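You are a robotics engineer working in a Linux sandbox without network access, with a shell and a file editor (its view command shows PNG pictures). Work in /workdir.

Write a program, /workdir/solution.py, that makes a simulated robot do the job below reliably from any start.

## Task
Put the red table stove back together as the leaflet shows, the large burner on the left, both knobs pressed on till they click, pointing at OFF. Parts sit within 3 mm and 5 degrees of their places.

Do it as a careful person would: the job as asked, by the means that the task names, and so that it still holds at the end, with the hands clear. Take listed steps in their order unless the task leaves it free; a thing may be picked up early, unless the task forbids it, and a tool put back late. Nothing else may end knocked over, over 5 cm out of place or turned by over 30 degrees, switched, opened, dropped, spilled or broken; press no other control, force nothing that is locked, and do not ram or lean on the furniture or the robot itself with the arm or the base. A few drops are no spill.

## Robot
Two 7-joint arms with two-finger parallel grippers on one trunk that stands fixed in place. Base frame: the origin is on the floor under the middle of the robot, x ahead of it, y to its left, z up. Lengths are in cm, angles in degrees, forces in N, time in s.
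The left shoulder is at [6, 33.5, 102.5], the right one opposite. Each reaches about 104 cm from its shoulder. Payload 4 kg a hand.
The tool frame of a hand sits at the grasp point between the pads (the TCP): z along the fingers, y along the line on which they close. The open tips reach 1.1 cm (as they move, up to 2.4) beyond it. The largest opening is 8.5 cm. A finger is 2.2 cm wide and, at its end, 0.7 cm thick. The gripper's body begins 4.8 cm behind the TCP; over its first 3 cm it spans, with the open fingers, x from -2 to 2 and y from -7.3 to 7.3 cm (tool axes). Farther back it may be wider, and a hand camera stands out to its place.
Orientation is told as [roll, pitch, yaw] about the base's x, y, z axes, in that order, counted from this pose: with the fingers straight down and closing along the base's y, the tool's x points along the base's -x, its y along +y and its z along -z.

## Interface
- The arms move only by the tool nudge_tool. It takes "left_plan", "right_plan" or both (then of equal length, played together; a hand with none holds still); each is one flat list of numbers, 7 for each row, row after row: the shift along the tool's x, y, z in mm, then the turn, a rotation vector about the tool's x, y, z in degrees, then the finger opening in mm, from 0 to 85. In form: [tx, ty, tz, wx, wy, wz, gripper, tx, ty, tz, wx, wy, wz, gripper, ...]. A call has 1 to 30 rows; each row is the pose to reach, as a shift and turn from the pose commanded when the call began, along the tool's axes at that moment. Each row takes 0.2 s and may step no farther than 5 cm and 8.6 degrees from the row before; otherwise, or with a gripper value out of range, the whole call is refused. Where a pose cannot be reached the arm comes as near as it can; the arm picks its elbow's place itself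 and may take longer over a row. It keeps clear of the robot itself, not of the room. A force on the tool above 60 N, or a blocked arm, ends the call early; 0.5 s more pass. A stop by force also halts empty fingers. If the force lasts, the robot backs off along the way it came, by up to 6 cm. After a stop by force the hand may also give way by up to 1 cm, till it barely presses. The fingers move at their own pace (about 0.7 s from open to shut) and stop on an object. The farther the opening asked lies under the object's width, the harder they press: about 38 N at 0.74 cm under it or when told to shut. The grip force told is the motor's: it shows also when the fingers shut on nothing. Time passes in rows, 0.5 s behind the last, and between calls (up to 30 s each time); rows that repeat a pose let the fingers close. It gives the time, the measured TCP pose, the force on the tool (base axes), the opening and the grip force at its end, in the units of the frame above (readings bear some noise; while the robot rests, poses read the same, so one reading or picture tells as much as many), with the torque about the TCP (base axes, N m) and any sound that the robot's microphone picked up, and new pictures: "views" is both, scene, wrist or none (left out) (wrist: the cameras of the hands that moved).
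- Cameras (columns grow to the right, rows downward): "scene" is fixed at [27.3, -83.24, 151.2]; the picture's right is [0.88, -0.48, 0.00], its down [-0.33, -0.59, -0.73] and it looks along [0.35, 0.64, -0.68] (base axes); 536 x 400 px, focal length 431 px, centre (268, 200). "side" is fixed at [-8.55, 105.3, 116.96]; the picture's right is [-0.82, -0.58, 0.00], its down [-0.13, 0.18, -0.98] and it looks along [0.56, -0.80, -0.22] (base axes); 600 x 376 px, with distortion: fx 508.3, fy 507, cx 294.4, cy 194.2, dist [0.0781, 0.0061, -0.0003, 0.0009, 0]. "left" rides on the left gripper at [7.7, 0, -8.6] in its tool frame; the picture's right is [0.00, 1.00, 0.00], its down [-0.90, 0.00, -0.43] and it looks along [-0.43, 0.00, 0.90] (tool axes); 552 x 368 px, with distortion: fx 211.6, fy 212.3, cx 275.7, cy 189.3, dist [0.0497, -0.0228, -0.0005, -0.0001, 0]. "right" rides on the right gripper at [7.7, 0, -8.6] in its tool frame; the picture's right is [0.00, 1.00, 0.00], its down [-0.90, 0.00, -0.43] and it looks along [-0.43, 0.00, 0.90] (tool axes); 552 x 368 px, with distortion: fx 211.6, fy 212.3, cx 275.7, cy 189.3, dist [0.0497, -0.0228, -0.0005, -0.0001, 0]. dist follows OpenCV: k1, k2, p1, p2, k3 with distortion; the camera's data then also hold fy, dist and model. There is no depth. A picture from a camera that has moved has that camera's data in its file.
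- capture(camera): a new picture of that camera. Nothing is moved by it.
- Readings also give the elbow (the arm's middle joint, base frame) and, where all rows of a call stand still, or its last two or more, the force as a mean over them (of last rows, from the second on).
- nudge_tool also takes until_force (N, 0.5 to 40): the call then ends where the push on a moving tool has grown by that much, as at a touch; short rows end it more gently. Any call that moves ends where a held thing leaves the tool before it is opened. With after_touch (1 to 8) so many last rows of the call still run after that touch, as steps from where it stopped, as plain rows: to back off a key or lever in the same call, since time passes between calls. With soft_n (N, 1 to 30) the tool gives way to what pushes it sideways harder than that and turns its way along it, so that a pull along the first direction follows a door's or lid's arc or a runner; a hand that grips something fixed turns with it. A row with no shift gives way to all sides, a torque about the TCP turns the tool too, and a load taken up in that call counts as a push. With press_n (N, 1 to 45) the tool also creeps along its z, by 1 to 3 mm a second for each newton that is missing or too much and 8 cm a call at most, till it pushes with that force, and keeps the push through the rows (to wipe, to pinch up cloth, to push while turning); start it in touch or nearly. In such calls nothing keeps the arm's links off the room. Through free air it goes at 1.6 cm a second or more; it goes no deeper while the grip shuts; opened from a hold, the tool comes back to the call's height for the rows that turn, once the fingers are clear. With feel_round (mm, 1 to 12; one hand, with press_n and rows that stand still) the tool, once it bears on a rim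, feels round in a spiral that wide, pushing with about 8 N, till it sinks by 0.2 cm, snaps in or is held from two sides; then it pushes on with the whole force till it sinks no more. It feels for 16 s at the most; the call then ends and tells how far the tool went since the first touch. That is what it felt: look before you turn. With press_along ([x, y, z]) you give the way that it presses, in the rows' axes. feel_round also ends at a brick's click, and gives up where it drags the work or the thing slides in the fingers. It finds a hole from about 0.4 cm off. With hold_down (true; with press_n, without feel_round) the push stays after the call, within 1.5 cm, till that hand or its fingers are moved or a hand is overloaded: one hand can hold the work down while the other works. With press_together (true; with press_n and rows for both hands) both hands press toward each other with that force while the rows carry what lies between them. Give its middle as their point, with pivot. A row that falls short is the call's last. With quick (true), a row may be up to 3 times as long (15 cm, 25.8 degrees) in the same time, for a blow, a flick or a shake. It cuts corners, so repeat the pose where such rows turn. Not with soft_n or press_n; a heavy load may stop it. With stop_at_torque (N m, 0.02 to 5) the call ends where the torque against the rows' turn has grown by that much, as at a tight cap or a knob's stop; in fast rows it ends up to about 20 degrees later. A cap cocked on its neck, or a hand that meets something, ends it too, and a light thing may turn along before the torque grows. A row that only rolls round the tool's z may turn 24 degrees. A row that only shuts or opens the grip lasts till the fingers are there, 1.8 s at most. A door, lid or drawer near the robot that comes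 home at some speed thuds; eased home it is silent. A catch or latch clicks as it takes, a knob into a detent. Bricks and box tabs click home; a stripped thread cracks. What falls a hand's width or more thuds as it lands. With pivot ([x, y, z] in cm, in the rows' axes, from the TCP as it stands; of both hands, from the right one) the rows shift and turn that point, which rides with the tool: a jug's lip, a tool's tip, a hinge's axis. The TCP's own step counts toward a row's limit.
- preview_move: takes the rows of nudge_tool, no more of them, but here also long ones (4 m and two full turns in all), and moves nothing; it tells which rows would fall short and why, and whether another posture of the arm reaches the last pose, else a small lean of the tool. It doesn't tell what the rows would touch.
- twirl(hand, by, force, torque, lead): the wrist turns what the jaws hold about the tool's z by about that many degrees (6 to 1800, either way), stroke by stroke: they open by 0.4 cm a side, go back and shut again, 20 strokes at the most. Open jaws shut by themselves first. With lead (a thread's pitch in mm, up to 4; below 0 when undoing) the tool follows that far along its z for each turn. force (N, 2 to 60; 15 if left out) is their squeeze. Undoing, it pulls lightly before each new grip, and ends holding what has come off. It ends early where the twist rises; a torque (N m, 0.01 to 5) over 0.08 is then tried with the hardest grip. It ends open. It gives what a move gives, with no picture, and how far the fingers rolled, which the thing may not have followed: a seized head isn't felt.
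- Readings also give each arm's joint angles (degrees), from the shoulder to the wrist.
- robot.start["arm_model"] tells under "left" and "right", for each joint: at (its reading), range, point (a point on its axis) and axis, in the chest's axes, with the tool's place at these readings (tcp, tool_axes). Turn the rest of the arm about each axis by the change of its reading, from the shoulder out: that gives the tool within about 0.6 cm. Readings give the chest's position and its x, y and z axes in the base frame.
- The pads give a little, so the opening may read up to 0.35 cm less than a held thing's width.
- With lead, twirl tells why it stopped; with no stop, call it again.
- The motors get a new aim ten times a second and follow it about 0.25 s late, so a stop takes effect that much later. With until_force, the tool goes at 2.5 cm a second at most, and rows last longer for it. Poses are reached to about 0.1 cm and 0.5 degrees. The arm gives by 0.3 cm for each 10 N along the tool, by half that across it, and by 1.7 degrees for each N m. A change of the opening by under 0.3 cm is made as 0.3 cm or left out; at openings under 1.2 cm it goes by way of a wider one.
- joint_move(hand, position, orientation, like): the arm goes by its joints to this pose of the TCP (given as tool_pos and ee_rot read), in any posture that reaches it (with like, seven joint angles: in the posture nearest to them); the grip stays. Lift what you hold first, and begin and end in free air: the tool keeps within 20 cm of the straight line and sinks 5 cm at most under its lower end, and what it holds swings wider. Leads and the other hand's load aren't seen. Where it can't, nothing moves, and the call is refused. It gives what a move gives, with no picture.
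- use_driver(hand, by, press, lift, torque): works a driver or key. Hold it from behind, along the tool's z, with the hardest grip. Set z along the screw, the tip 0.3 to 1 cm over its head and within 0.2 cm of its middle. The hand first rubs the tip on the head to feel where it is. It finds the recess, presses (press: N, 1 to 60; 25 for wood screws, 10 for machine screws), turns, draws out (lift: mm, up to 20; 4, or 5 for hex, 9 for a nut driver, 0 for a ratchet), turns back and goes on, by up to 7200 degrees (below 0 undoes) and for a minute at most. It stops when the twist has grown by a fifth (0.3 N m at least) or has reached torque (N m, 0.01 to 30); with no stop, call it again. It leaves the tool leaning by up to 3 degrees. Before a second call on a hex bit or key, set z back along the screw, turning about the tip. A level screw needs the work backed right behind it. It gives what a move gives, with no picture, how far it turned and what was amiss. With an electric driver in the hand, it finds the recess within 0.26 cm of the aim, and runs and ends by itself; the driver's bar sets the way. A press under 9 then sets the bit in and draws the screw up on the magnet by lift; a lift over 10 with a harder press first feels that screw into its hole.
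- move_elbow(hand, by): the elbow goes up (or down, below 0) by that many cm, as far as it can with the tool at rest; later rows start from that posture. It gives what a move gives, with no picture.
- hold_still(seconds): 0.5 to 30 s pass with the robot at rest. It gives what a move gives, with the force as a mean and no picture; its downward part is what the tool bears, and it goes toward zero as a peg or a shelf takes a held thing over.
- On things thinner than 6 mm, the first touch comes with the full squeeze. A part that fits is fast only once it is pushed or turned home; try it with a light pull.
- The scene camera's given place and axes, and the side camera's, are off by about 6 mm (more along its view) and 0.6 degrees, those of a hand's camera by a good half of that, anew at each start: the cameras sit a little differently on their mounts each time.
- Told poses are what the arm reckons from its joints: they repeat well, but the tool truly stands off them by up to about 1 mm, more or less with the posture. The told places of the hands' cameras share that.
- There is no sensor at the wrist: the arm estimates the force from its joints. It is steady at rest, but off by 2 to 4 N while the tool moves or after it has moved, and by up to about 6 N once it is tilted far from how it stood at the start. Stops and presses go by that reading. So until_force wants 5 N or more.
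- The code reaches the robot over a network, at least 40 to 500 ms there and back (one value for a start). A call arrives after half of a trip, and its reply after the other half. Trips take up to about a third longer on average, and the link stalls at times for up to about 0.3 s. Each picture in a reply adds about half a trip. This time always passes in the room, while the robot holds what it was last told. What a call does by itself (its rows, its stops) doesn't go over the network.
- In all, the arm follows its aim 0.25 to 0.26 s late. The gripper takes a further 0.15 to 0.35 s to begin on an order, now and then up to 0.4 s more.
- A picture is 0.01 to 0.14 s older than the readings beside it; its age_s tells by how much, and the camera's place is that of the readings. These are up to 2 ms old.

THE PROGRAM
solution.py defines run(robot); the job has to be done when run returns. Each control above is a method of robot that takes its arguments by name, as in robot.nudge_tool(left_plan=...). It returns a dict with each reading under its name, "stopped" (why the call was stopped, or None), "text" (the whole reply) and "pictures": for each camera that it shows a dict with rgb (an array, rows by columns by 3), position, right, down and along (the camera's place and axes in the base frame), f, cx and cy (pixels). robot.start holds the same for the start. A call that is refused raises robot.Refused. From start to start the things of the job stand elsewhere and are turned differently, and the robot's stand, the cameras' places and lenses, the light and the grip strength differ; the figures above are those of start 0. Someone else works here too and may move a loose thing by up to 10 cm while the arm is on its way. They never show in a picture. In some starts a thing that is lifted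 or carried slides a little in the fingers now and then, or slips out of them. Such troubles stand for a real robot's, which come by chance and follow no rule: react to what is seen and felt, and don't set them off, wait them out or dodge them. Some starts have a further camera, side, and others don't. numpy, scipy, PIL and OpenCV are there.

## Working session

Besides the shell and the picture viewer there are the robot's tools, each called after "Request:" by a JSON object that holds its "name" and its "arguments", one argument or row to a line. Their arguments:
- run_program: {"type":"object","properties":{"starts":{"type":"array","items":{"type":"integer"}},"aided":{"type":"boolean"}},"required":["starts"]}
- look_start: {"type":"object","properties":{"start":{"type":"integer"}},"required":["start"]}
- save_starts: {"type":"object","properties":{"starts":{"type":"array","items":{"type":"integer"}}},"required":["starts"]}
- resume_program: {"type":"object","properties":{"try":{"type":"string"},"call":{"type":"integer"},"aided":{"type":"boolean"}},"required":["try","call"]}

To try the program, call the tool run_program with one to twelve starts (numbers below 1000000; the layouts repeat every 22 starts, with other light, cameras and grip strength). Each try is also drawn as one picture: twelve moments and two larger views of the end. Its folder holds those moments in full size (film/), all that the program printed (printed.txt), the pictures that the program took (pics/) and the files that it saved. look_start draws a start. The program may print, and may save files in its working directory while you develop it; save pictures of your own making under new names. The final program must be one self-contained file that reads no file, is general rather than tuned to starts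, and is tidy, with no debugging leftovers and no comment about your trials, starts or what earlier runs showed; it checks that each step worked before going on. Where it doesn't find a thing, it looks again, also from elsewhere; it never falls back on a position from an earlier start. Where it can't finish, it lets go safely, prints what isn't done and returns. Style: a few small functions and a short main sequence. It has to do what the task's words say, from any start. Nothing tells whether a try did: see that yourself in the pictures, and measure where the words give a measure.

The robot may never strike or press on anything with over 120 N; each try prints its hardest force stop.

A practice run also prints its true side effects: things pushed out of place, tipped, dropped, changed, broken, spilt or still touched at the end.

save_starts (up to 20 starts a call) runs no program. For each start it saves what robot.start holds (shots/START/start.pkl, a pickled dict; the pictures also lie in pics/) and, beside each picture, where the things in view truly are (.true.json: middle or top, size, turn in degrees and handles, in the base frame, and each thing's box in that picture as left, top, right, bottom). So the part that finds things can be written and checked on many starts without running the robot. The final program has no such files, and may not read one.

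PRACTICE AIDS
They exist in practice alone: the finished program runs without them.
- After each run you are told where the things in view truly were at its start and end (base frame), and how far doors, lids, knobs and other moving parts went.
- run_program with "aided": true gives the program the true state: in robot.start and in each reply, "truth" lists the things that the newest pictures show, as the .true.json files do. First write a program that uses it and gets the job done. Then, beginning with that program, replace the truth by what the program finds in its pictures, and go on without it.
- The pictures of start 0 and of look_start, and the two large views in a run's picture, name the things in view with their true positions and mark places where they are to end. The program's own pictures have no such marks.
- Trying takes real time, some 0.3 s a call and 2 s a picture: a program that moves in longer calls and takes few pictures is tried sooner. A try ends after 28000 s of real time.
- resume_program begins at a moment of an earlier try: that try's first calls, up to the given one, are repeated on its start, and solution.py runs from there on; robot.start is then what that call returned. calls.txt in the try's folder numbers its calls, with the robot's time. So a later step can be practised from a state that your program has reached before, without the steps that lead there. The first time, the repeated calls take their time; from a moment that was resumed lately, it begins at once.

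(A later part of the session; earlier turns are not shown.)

Request:
{"name": "run_program", "arguments": {
  "starts": [302,308,309,310,311,312,313,314,315,316],
  "aided": true
}}

```text
start 302: the program ran to its end; ended at 827 s after 388 calls; force stops 0; side effects: none; picture: runs/023_start302/film.png
truly, at the start (base frame, cm): large drip ring middle [62.9, 41.0, 74.6], turned 20.0 degrees; large burner cup middle [56.3, 25.0, 75.4], turned -34.0 degrees; large burner crown middle [54.6, -11.1, 74.8], turned -122.0 degrees; large burner cap middle [53.5, 6.6, 74.6], turned -90.0 degrees; large pan support middle [82.0, 44.2, 76.7], turned -127.0 degrees; stove knob bezel middle [79.1, 30.1, 74.4], turned 164.0 degrees; small drip ring middle [60.1, -36.6, 74.6], turned -28.0 degrees; small burner cup middle [51.6, -22.2, 75.4], turned -90.0 degrees; small burner crown middle [53.2, 16.6, 74.8], turned 160.0 degrees; small burner cap middle [58.6, -0.9, 74.6], turned -88.0 degrees; small pan support middle [81.5, -29.0, 76.7], turned 61.0 degrees; stove knob bezel middle [65.9, -21.0, 74.4], turned -141.0 degrees; black stove knob middle [67.0, 57.9, 75.2], turned -17.0 degrees; black stove knob middle [72.6, -48.6, 75.2], turned -40.0 degrees; red table stove middle [74.0, 5.0, 77.9], turned -90.0 degrees
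truly, at the end (base frame, cm): large drip ring middle [76.8, 15.4, 80.6], turned 5.0 degrees; large burner cup middle [76.9, 15.4, 81.6], turned -34.0 degrees; large burner crown middle [76.9, 15.5, 83.1], turned -92.0 degrees; large burner cap middle [76.9, 15.5, 84.0], turned -73.0 degrees; large pan support middle [76.9, 15.5, 83.0], turned -180.0 degrees; stove knob bezel middle [65.7, 8.9, 80.4], turned -150.0 degrees; small drip ring middle [76.8, -5.5, 80.6], turned 4.0 degrees; small burner cup middle [76.8, -5.5, 81.6], turned -90.0 degrees; small burner crown middle [76.8, -5.5, 83.1], turned 145.0 degrees; small burner cap middle [76.8, -5.4, 84.0], turned -88.0 degrees; small pan support middle [76.8, -5.4, 83.0], turned 90.0 degrees; stove knob bezel middle [65.6, 1.0, 80.4], turned 175.0 degrees; black stove knob middle [65.7, 9.0, 82.1], turned -90.0 degrees; black stove knob middle [65.7, 1.0, 82.1], turned -90.0 degrees
[388] The stove is together.

start 308: the program ran to its end; ended at 838 s after 427 calls; force stops 0; side effects: none; picture: runs/023_start308/film.png
truly, at the start (base frame, cm): large drip ring middle [59.7, 28.4, 74.6], turned 165.0 degrees; large burner cup middle [57.3, 10.5, 75.4], turned -82.0 degrees; large burner crown middle [57.0, -27.3, 74.8], turned -68.0 degrees; large burner cap middle [54.4, -6.4, 74.6], turned 157.0 degrees; large pan support middle [82.7, 23.2, 76.7], turned -70.0 degrees; stove knob bezel middle [67.5, 15.5, 74.4], turned -108.0 degrees; small drip ring middle [55.3, -43.8, 74.6], turned -166.0 degrees; small burner cup middle [68.6, -52.1, 75.4], turned -169.0 degrees; small burner crown middle [54.6, 2.4, 74.8], turned 173.0 degrees; small burner cap middle [55.7, -14.6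, 74.6], turned -24.0 degrees; small pan support middle [82.9, -42.0, 76.7], turned 88.0 degrees; stove knob bezel middle [71.8, -36.6, 74.4], turned 160.0 degrees; black stove knob middle [74.4, 38.3, 75.2], turned -39.0 degrees; black stove knob middle [86.5, -54.9, 75.2], turned 135.0 degrees; red table stove middle [74.0, -10.0, 77.9], turned -90.0 degrees
truly, at the end (base frame, cm): large drip ring middle [76.8, 0.5, 80.6], turned 153.0 degrees; large burner cup middle [76.9, 0.5, 81.6], turned -82.0 degrees; large burner crown middle [76.9, 0.5, 83.1], turned -68.0 degrees; large burner cap middle [76.8, 0.6, 84.0], turned 156.0 degrees; large pan support middle [76.7, 0.5, 83.0], turned -91.0 degrees; stove knob bezel middle [65.7, -6.0, 80.4], turned -13.0 degrees; small drip ring middle [76.7, -20.6, 80.6], turned -133.0 degrees; small burner cup middle [76.8, -20.5, 81.6], turned -141.0 degrees; small burner crown middle [76.8, -20.5, 83.1], turned 158.0 degrees; small burner cap middle [76.8, -20.5, 84.0], turned -23.0 degrees; small pan support middle [76.7, -20.6, 83.0], turned -180.0 degrees; stove knob bezel middle [65.7, -14.0, 80.4], turned 115.0 degrees; black stove knob middle [65.7, -6.0, 82.1], turned -90.0 degrees; black stove knob middle [65.7, -14.0, 82.1], turned -90.0 degrees
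[305] left bezel: it slipped out of the fingers; looking again
[427] The stove is together.

start 309: the program ran to its end; ended at 731 s after 403 calls; force stops 0; side effects: none; picture: runs/023_start309/film.png
truly, at the start (base frame, cm): large drip ring middle [57.6, 42.4, 74.6], turned -41.0 degrees; large burner cup middle [56.9, 23.6, 75.4], turned -76.0 degrees; large burner crown middle [54.3, -17.5, 74.8], turned -114.0 degrees; large burner cap middle [55.8, 4.6, 74.6], turned -73.0 degrees; large pan support middle [89.1, 38.5, 76.7], turned -47.0 degrees; stove knob bezel middle [67.0, 26.5, 74.4], turned -71.0 degrees; small drip ring middle [59.1, -37.1, 74.6], turned 163.0 degrees; small burner cup middle [75.0, -30.8, 75.4], turned 141.0 degrees; small burner crown middle [57.2, 13.7, 74.8], turned 176.0 degrees; small burner cap middle [52.3, -6.0, 74.6], turned 156.0 degrees; small pan support middle [87.3, -32.8, 76.7], turned -48.0 degrees; stove knob bezel middle [62.0, -49.0, 74.4], turned -28.0 degrees; black stove knob middle [73.7, 25.5, 75.2], turned -110.0 degrees; black stove knob middle [71.6, -24.2, 75.2], turned -78.0 degrees; red table stove middle [74.0, 0.0, 77.9], turned -90.0 degrees
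truly, at the end (base frame, cm): large drip ring middle [76.8, 10.4, 80.6], turned -72.0 degrees; large burner cup middle [76.8, 10.5, 81.6], turned -77.0 degrees; large burner crown middle [76.8, 10.4, 83.1], turned -84.0 degrees; large burner cap middle [76.7, 10.4, 84.0], turned -58.0 degrees; large pan support middle [76.8, 10.5, 83.0], turned -90.0 degrees; stove knob bezel middle [65.7, 3.9, 80.4], turned -96.0 degrees; small drip ring middle [76.8, -10.5, 80.6], turned 177.0 degrees; small burner cup middle [76.8, -10.5, 81.6], turned 157.0 degrees; small burner crown middle [76.8, -10.5, 83.1], turned 161.0 degrees; small burner cap middle [76.8, -10.5, 84.0], turned 140.0 degrees; small pan support middle [76.9, -10.4, 83.0], turned 0.0 degrees; stove knob bezel middle [65.7, -4.0, 80.4], turned 1.0 degrees; black stove knob middle [65.7, 4.0, 82.1], turned -90.0 degrees; black stove knob middle [65.7, -4.0, 82.1], turned -90.0 degrees
[288] left bezel: it is not where it was; looking again
[403] The stove is together.

start 310: the program ran to its end; ended at 916 s after 473 calls; force stops 0; side effects: none; picture: runs/023_start310/film.png
truly, at the start (base frame, cm): large drip ring middle [59.7, 36.2, 74.6], turned -42.0 degrees; large burner cup middle [52.9, 17.8, 75.4], turned 21.0 degrees; large burner crown middle [55.0, -22.5, 74.8], turned 164.0 degrees; large burner cap middle [57.7, -8.6, 74.6], turned -91.0 degrees; large pan support middle [95.5, 20.3, 76.7], turned 10.0 degrees; stove knob bezel middle [72.1, 22.1, 74.4], turned -109.0 degrees; small drip ring middle [62.8, -47.7, 74.6], turned -90.0 degrees; small burner cup middle [61.9, -35.6, 75.4], turned -110.0 degrees; small burner crown middle [56.2, 2.3, 74.8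], turned -104.0 degrees; small burner cap middle [50.0, -9.5, 74.6], turned 158.0 degrees; small pan support middle [76.6, -52.4, 76.7], turned -1.0 degrees; stove knob bezel middle [77.4, -37.7, 74.4], turned -31.0 degrees; black stove knob middle [82.7, 23.3, 75.2], turned 87.0 degrees; black stove knob middle [65.8, -62.4, 75.2], turned 33.0 degrees; red table stove middle [74.0, -10.0, 77.9], turned -90.0 degrees
truly, at the end (base frame, cm): large drip ring middle [76.9, 0.5, 80.6], turned -80.0 degrees; large burner cup middle [76.8, 0.5, 81.6], turned 36.0 degrees; large burner crown middle [76.7, 0.5, 83.1], turned 178.0 degrees; large burner cap middle [76.7, 0.5, 84.0], turned -74.0 degrees; large pan support middle [76.9, 0.5, 83.0], turned 0.0 degrees; stove knob bezel middle [65.6, -6.0, 80.4], turned -95.0 degrees; small drip ring middle [76.8, -20.6, 80.6], turned -61.0 degrees; small burner cup middle [76.8, -20.5, 81.6], turned -126.0 degrees; small burner crown middle [76.8, -20.6, 83.1], turned -120.0 degrees; small burner cap middle [76.8, -20.5, 84.0], turned 142.0 degrees; small pan support middle [76.7, -20.6, 83.0], turned 90.0 degrees; stove knob bezel middle [65.7, -14.0, 80.4], turned -46.0 degrees; black stove knob middle [65.7, -6.0, 82.1], turned -90.0 degrees; black stove knob middle [65.7, -14.0, 82.1], turned -90.0 degrees
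[53] large drip ring: it is not where it was; looking again
[97] large drip ring: it did not go in; looking again
[473] The stove is together.

start 311: the program ran to its end; ended at 776 s after 396 calls; force stops 0; side effects: none; picture: runs/023_start311/film.png
truly, at the start (base frame, cm): large drip ring middle [61.3, 40.6, 74.6], turned -15.0 degrees; large burner cup middle [66.5, 25.6, 75.4], turned -144.0 degrees; large burner crown middle [57.7, -20.6, 74.8], turned -87.0 degrees; large burner cap middle [75.4, 23.3, 74.6], turned 172.0 degrees; large pan support middle [93.3, 22.5, 76.7], turned 51.0 degrees; stove knob bezel middle [64.8, 15.5, 74.4], turned -163.0 degrees; small drip ring middle [58.0, -51.3, 74.6], turned 17.0 degrees; small burner cup middle [55.5, -30.6, 75.4], turned 39.0 degrees; small burner crown middle [56.4, 0.6, 74.8], turned -90.0 degrees; small burner cap middle [57.4, -8.8, 74.6], turned -114.0 degrees; small pan support middle [78.0, -44.2, 76.7], turned 25.0 degrees; stove knob bezel middle [62.1, -39.7, 74.4], turned -76.0 degrees; black stove knob middle [76.2, 38.4, 75.2], turned -16.0 degrees; black stove knob middle [69.1, -63.0, 75.2], turned -66.0 degrees; red table stove middle [74.0, -10.0, 77.9], turned -90.0 degrees
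truly, at the end (base frame, cm): large drip ring middle [76.8, 0.4, 80.6], turned -59.0 degrees; large burner cup middle [76.8, 0.5, 81.6], turned -159.0 degrees; large burner crown middle [76.8, 0.5, 83.1], turned -56.0 degrees; large burner cap middle [76.8, 0.5, 84.0], turned 159.0 degrees; large pan support middle [76.8, 0.4, 83.0], turned 0.0 degrees; stove knob bezel middle [65.6, -6.0, 80.4], turned -103.0 degrees; small drip ring middle [76.9, -20.5, 80.6], turned 74.0 degrees; small burner cup middle [76.9, -20.5, 81.6], turned 54.0 degrees; small burner crown middle [76.9, -20.4, 83.1], turned -104.0 degrees; small burner cap middle [76.8, -20.4, 84.0], turned -113.0 degrees; small pan support middle [76.9, -20.5, 83.0], turned 90.0 degrees; stove knob bezel middle [65.6, -14.0, 80.4], turned -61.0 degrees; black stove knob middle [65.7, -6.0, 82.1], turned -90.0 degrees; black stove knob middle [65.7, -14.0, 82.1], turned -91.0 degrees
[78] small drip ring: it is not where it was; looking again
[396] The stove is together.

start 312: the program ran to its end; ended at 715 s after 392 calls; force stops 0; side effects: none; picture: runs/023_start312/film.png
truly, at the start (base frame, cm): large drip ring middle [59.5, 20.5, 74.6], turned -84.0 degrees; large burner cup middle [57.4, 6.5, 75.4], turned -97.0 degrees; large burner crown middle [54.6, -28.4, 74.8], turned -92.0 degrees; large burner cap middle [54.9, -10.7, 74.6], turned -90.0 degrees; large pan support middle [77.1, 15.7, 76.7], turned -135.0 degrees; stove knob bezel middle [64.9, 33.5, 74.4], turned -156.0 degrees; small drip ring middle [53.8, -48.7, 74.6], turned -157.0 degrees; small burner cup middle [57.2, -35.7, 75.4], turned 9.0 degrees; small burner crown middle [55.0, -2.8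, 74.8], turned -84.0 degrees; small burner cap middle [55.0, -20.3, 74.6], turned -90.0 degrees; small pan support middle [74.6, -49.0, 76.7], turned -168.0 degrees; stove knob bezel middle [59.2, -67.7, 74.4], turned 39.0 degrees; black stove knob middle [76.0, 30.8, 75.2], turned 110.0 degrees; black stove knob middle [67.8, -65.6, 75.2], turned 178.0 degrees; red table stove middle [74.0, -15.0, 77.9], turned -90.0 degrees
truly, at the end (base frame, cm): large drip ring middle [76.8, -4.5, 80.6], turned -68.0 degrees; large burner cup middle [76.9, -4.6, 81.6], turned -97.0 degrees; large burner crown middle [76.9, -4.6, 83.1], turned -92.0 degrees; large burner cap middle [76.8, -4.6, 84.0], turned -91.0 degrees; large pan support middle [76.9, -4.5, 83.0], turned -180.0 degrees; stove knob bezel middle [65.6, -11.0, 80.4], turned -156.0 degrees; small drip ring middle [76.8, -25.6, 80.6], turned -145.0 degrees; small burner cup middle [76.8, -25.5, 81.6], turned 39.0 degrees; small burner crown middle [76.8, -25.6, 83.1], turned -115.0 degrees; small burner cap middle [76.7, -25.6, 84.0], turned -89.0 degrees; small pan support middle [76.8, -25.5, 83.0], turned -180.0 degrees; stove knob bezel middle [65.6, -19.0, 80.4], turned 84.0 degrees; black stove knob middle [65.7, -11.0, 82.1], turned -90.0 degrees; black stove knob middle [65.7, -19.0, 82.1], turned -90.0 degrees
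[392] The stove is together.

start 313: the program ran to its end; ended at 1133 s after 532 calls; force stops 0; side effects: none; picture: runs/023_start313/film.png
truly, at the start (base frame, cm): large drip ring middle [63.1, 36.0, 74.6], turned -176.0 degrees; large burner cup middle [55.7, 19.3, 75.4], turned 53.0 degrees; large burner crown middle [56.2, -19.6, 74.8], turned 123.0 degrees; large burner cap middle [54.1, -0.3, 74.6], turned -93.0 degrees; large pan support middle [85.4, 36.6, 76.7], turned -154.0 degrees; stove knob bezel middle [69.4, 20.7, 74.4], turned -82.0 degrees; small drip ring middle [61.4, -53.1, 74.6], turned 111.0 degrees; small burner cup middle [53.5, -29.4, 75.4], turned 61.0 degrees; small burner crown middle [58.6, 7.1, 74.8], turned -90.0 degrees; small burner cap middle [55.0, -10.2, 74.6], turned 33.0 degrees; small pan support middle [74.8, -35.9, 76.7], turned -63.0 degrees; stove knob bezel middle [57.9, -37.8, 74.4], turned -140.0 degrees; black stove knob middle [74.0, 38.1, 75.2], turned -97.0 degrees; black stove knob middle [84.5, -47.0, 75.2], turned -73.0 degrees; red table stove middle [74.0, -5.0, 77.9], turned -90.0 degrees
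truly, at the end (base frame, cm): large drip ring middle [76.9, 5.6, 80.6], turned 177.0 degrees; large burner cup middle [76.8, 5.6, 81.6], turned 60.0 degrees; large burner crown middle [76.8, 5.6, 83.1], turned 130.0 degrees; large burner cap middle [76.7, 5.7, 84.0], turned -84.0 degrees; large pan support middle [71.1, 20.0, 79.9], turned -102.0 degrees; stove knob bezel middle [68.9, 20.4, 74.4], turned -82.0 degrees; small drip ring middle [76.8, -15.5, 80.6], turned 139.0 degrees; small burner cup middle [76.9, -15.5, 81.6], turned 76.0 degrees; small burner crown middle [76.9, -15.5, 83.1], turned -90.0 degrees; small burner cap middle [76.9, -15.5, 84.0], turned 19.0 degrees; small pan support middle [74.8, -35.9, 76.7], turned -63.0 degrees; stove knob bezel middle [57.9, -37.8, 74.4], turned -140.0 degrees; black stove knob middle [74.0, 38.1, 75.2], turned -97.0 degrees; black stove knob middle [84.5, -47.0, 75.2], turned -73.0 degrees
[83] large drip ring: it did not go in; looking again
[294] large pan support: it slipped out of the fingers; looking again
[351] large pan support: it does not sit right; looking again
[381] large pan support: it was not found; looking again
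[411] large pan support: it was not found; looking again
[441] large pan support: it was not found; looking again
[471] large pan support: it was not found; looking again
[501] large pan support: it was not found; looking again
[531] large pan support: it was not found; looking again
[531] Stopping: the large pan support could not be put on
[532] Not done: large pan support, small pan support, left bezel, right bezel, left knob, right knob

start 314: the program ran to its end; ended at 838 s after 459 calls; force stops 0; side effects: none; picture: runs/023_start314/film.png
truly, at the start (base frame, cm): large drip ring middle [55.4, 33.5, 74.6], turned 4.0 degrees; large burner cup middle [68.5, 33.7, 75.4], turned 21.0 degrees; large burner crown middle [53.3, -20.8, 74.8], turned -106.0 degrees; large burner cap middle [56.3, 0.7, 74.6], turned -28.0 degrees; large pan support middle [80.0, 27.1, 76.7], turned -180.0 degrees; stove knob bezel middle [65.6, 21.5, 74.4], turned -103.0 degrees; small drip ring middle [63.5, -49.4, 74.6], turned -2.0 degrees; small burner cup middle [54.7, -28.4, 75.4], turned 90.0 degrees; small burner crown middle [55.8, 16.5, 74.8], turned -1.0 degrees; small burner cap middle [56.0, -11.5, 74.6], turned -94.0 degrees; small pan support middle [87.1, -38.2, 76.7], turned 126.0 degrees; stove knob bezel middle [64.1, -34.5, 74.4], turned -73.0 degrees; black stove knob middle [74.4, 43.0, 75.2], turned -67.0 degrees; black stove knob middle [54.9, -38.8, 75.2], turned -89.0 degrees; red table stove middle [74.0, -5.0, 77.9], turned -90.0 degrees
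truly, at the end (base frame, cm): large drip ring middle [76.8, 5.5, 80.6], turned -12.0 degrees; large burner cup middle [76.9, 5.4, 81.6], turned 6.0 degrees; large burner crown middle [76.8, 5.4, 83.1], turned -92.0 degrees; large burner cap middle [76.8, 5.5, 84.0], turned -28.0 degrees; large pan support middle [76.9, 5.5, 83.0], turned 180.0 degrees; stove knob bezel middle [65.7, -1.0, 80.4], turned -44.0 degrees; small drip ring middle [76.8, -15.5, 80.6], turned 28.0 degrees; small burner cup middle [76.8, -15.5, 81.6], turned 61.0 degrees; small burner crown middle [76.9, -15.5, 83.1], turned -31.0 degrees; small burner cap middle [76.8, -15.4, 84.0], turned -94.0 degrees; small pan support middle [76.8, -15.4, 83.0], turned -180.0 degrees; stove knob bezel middle [65.7, -9.0, 80.4], turned -58.0 degrees; black stove knob middle [65.7, -1.0, 82.1], turned -90.0 degrees; black stove knob middle [65.7, -9.0, 82.1], turned -89.0 degrees
[396] right knob: it did not go in; looking again
[459] The stove is together.

start 315: the program ran to its end; ended at 799 s after 430 calls; force stops 0; side effects: none; picture: runs/023_start315/film.png
truly, at the start (base frame, cm): large drip ring middle [59.5, 31.5, 74.6], turned -90.0 degrees; large burner cup middle [57.3, 16.3, 75.4], turned -8.0 degrees; large burner crown middle [72.7, -35.9, 74.8], turned 118.0 degrees; large burner cap middle [57.6, -7.1, 74.6], turned -89.0 degrees; large pan support middle [78.8, 32.6, 76.7], turned 98.0 degrees; stove knob bezel middle [76.9, 19.9, 74.4], turned -107.0 degrees; small drip ring middle [61.7, -49.8, 74.6], turned 0.0 degrees; small burner cup middle [53.9, -29.6, 75.4], turned -163.0 degrees; small burner crown middle [52.8, 5.0, 74.8], turned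 -34.0 degrees; small burner cap middle [51.2, -18.1, 74.6], turned 84.0 degrees; small pan support middle [84.3, -36.0, 76.7], turned 177.0 degrees; stove knob bezel middle [64.0, -39.7, 74.4], turned -106.0 degrees; black stove knob middle [65.4, 48.7, 75.2], turned -147.0 degrees; black stove knob middle [71.9, -44.5, 75.2], turned 68.0 degrees
truly, at the end (base frame, cm): large drip ring middle [76.8, 5.6, 80.6], turned -103.0 degrees; large burner cup middle [76.8, 5.5, 81.6], turned -8.0 degrees; large burner crown middle [76.7, 5.5, 83.1], turned 148.0 degrees; large burner cap middle [76.8, 5.6, 84.0], turned -85.0 degrees; large pan support middle [76.8, 5.5, 83.0], turned 90.0 degrees; stove knob bezel middle [65.7, -1.0, 80.4], turned -47.0 degrees; small drip ring middle [76.8, -15.5, 80.6], turned 48.0 degrees; small burner cup middle [76.9, -15.5, 81.6], turned -149.0 degrees; small burner crown middle [76.9, -15.5, 83.1], turned -63.0 degrees; small burner cap middle [76.9, -15.5, 84.0], turned 84.0 degrees; small pan support middle [76.8, -15.5, 83.0], turned 180.0 degrees; stove knob bezel middle [65.7, -9.0, 80.4], turned -91.0 degrees; black stove knob middle [65.7, -1.0, 82.1], turned -90.0 degrees; black stove knob middle [65.7, -9.0, 82.1], turned -90.0 degrees
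[199] large burner cap: it is not where it was; looking again
[430] The stove is together.

start 316: the program ran to its end; ended at 884 s after 407 calls; force stops 0; side effects: none; picture: runs/023_start316/film.png
truly, at the start (base frame, cm): large drip ring middle [67.9, 31.8, 74.6], turned -130.0 degrees; large burner cup middle [60.3, 4.7, 75.4], turned -142.0 degrees; large burner crown middle [59.8, -27.6, 74.8], turned -27.0 degrees; large burner cap middle [59.8, -12.6, 74.6], turned -91.0 degrees; large pan support middle [86.9, 16.3, 76.7], turned 74.0 degrees; stove knob bezel middle [71.6, 10.2, 74.4], turned -91.0 degrees; small drip ring middle [59.5, -52.9, 74.6], turned 29.0 degrees; small burner cup middle [61.9, -39.0, 75.4], turned 68.0 degrees; small burner crown middle [60.7, -3.4, 74.8], turned -91.0 degrees; small burner cap middle [60.6, -19.5, 74.6], turned -77.0 degrees; small pan support middle [87.8, -51.1, 76.7], turned 9.0 degrees; stove knob bezel middle [77.0, -44.6, 74.4], turned 11.0 degrees; black stove knob middle [73.2, 18.1, 75.2], turned -108.0 degrees; black stove knob middle [75.3, -52.3, 75.2], turned 5.0 degrees
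truly, at the end (base frame, cm): large drip ring middle [81.8, -4.5, 80.6], turned 161.0 degrees; large burner cup middle [81.8, -4.6, 81.6], turned -112.0 degrees; large burner crown middle [81.7, -4.6, 83.1], turned -58.0 degrees; large burner cap middle [81.8, -4.6, 84.0], turned -121.0 degrees; large pan support middle [81.8, -4.6, 83.0], turned 0.0 degrees; stove knob bezel middle [70.6, -11.1, 80.4], turned -46.0 degrees; small drip ring middle [81.8, -25.6, 80.6], turned 44.0 degrees; small burner cup middle [81.8, -25.6, 81.6], turned 67.0 degrees; small burner crown middle [81.8, -25.6, 83.1], turned -122.0 degrees; small burner cap middle [81.8, -25.6, 84.0], turned -92.0 degrees; small pan support middle [81.8, -25.6, 83.0], turned 0.0 degrees; stove knob bezel middle [70.7, -19.0, 80.4], turned 27.0 degrees; black stove knob middle [70.7, -11.0, 82.1], turned -90.0 degrees; black stove knob middle [70.7, -19.0, 82.1], turned -90.0 degrees
[94] large burner cup: it is not where it was; looking again
[407] The stove is together.
```

```bash
cd /workdir && ls && wc -l core.py dev.py && ls runs
```

```text
a1.py
a2.py
c1.py
c2.py
c3.py
c4.py
c5.py
cal0.py
core.py
core_v016.py
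core_v017.py
core_v019.py
core_v023.py
dev.py
dv.py
dv2.py
e1.py
e2.py
e3.py
ev.py
exp1.py
fp.py
g1.py
g2.py
g3.py
h1.py
h2.py
h3.py
kin.py
lg.sh
lib0.py
mk.sh
mont.py
p1.py
pics
rp.py
rp2.py
rp3.py
rp4.py
rp5.py
rp6.py
runs
rv.py
s1.py
shots
solution.py
start0
sv.py
t1.py
t2.py
tmp
u1.py
vis.py
 1436 core.py
  151 dev.py
 1587 total
003_start1
004_start0
005_start0
006_start6
006_start8
007_start1
007_start4
007_start9
008_start0
009_start2
009_start3
010_start2
011_start100
011_start101
011_start102
011_start103
011_start104
011_start105
011_start106
011_start107
013_start5
014_start11
015_start5
016_start18
016_start2
016_start5
016_start8
017_start3
017_start8
018_start0
018_start12
018_start7
019_start301
019_start302
020_start303
020_start304
021_start303
021_start305
021_start306
021_start307
022_start303
022_start305
022_start306
022_start307
023_start302
023_start308
023_start309
023_start310
023_start311
023_start312
023_start313
023_start314
023_start315
023_start316
```

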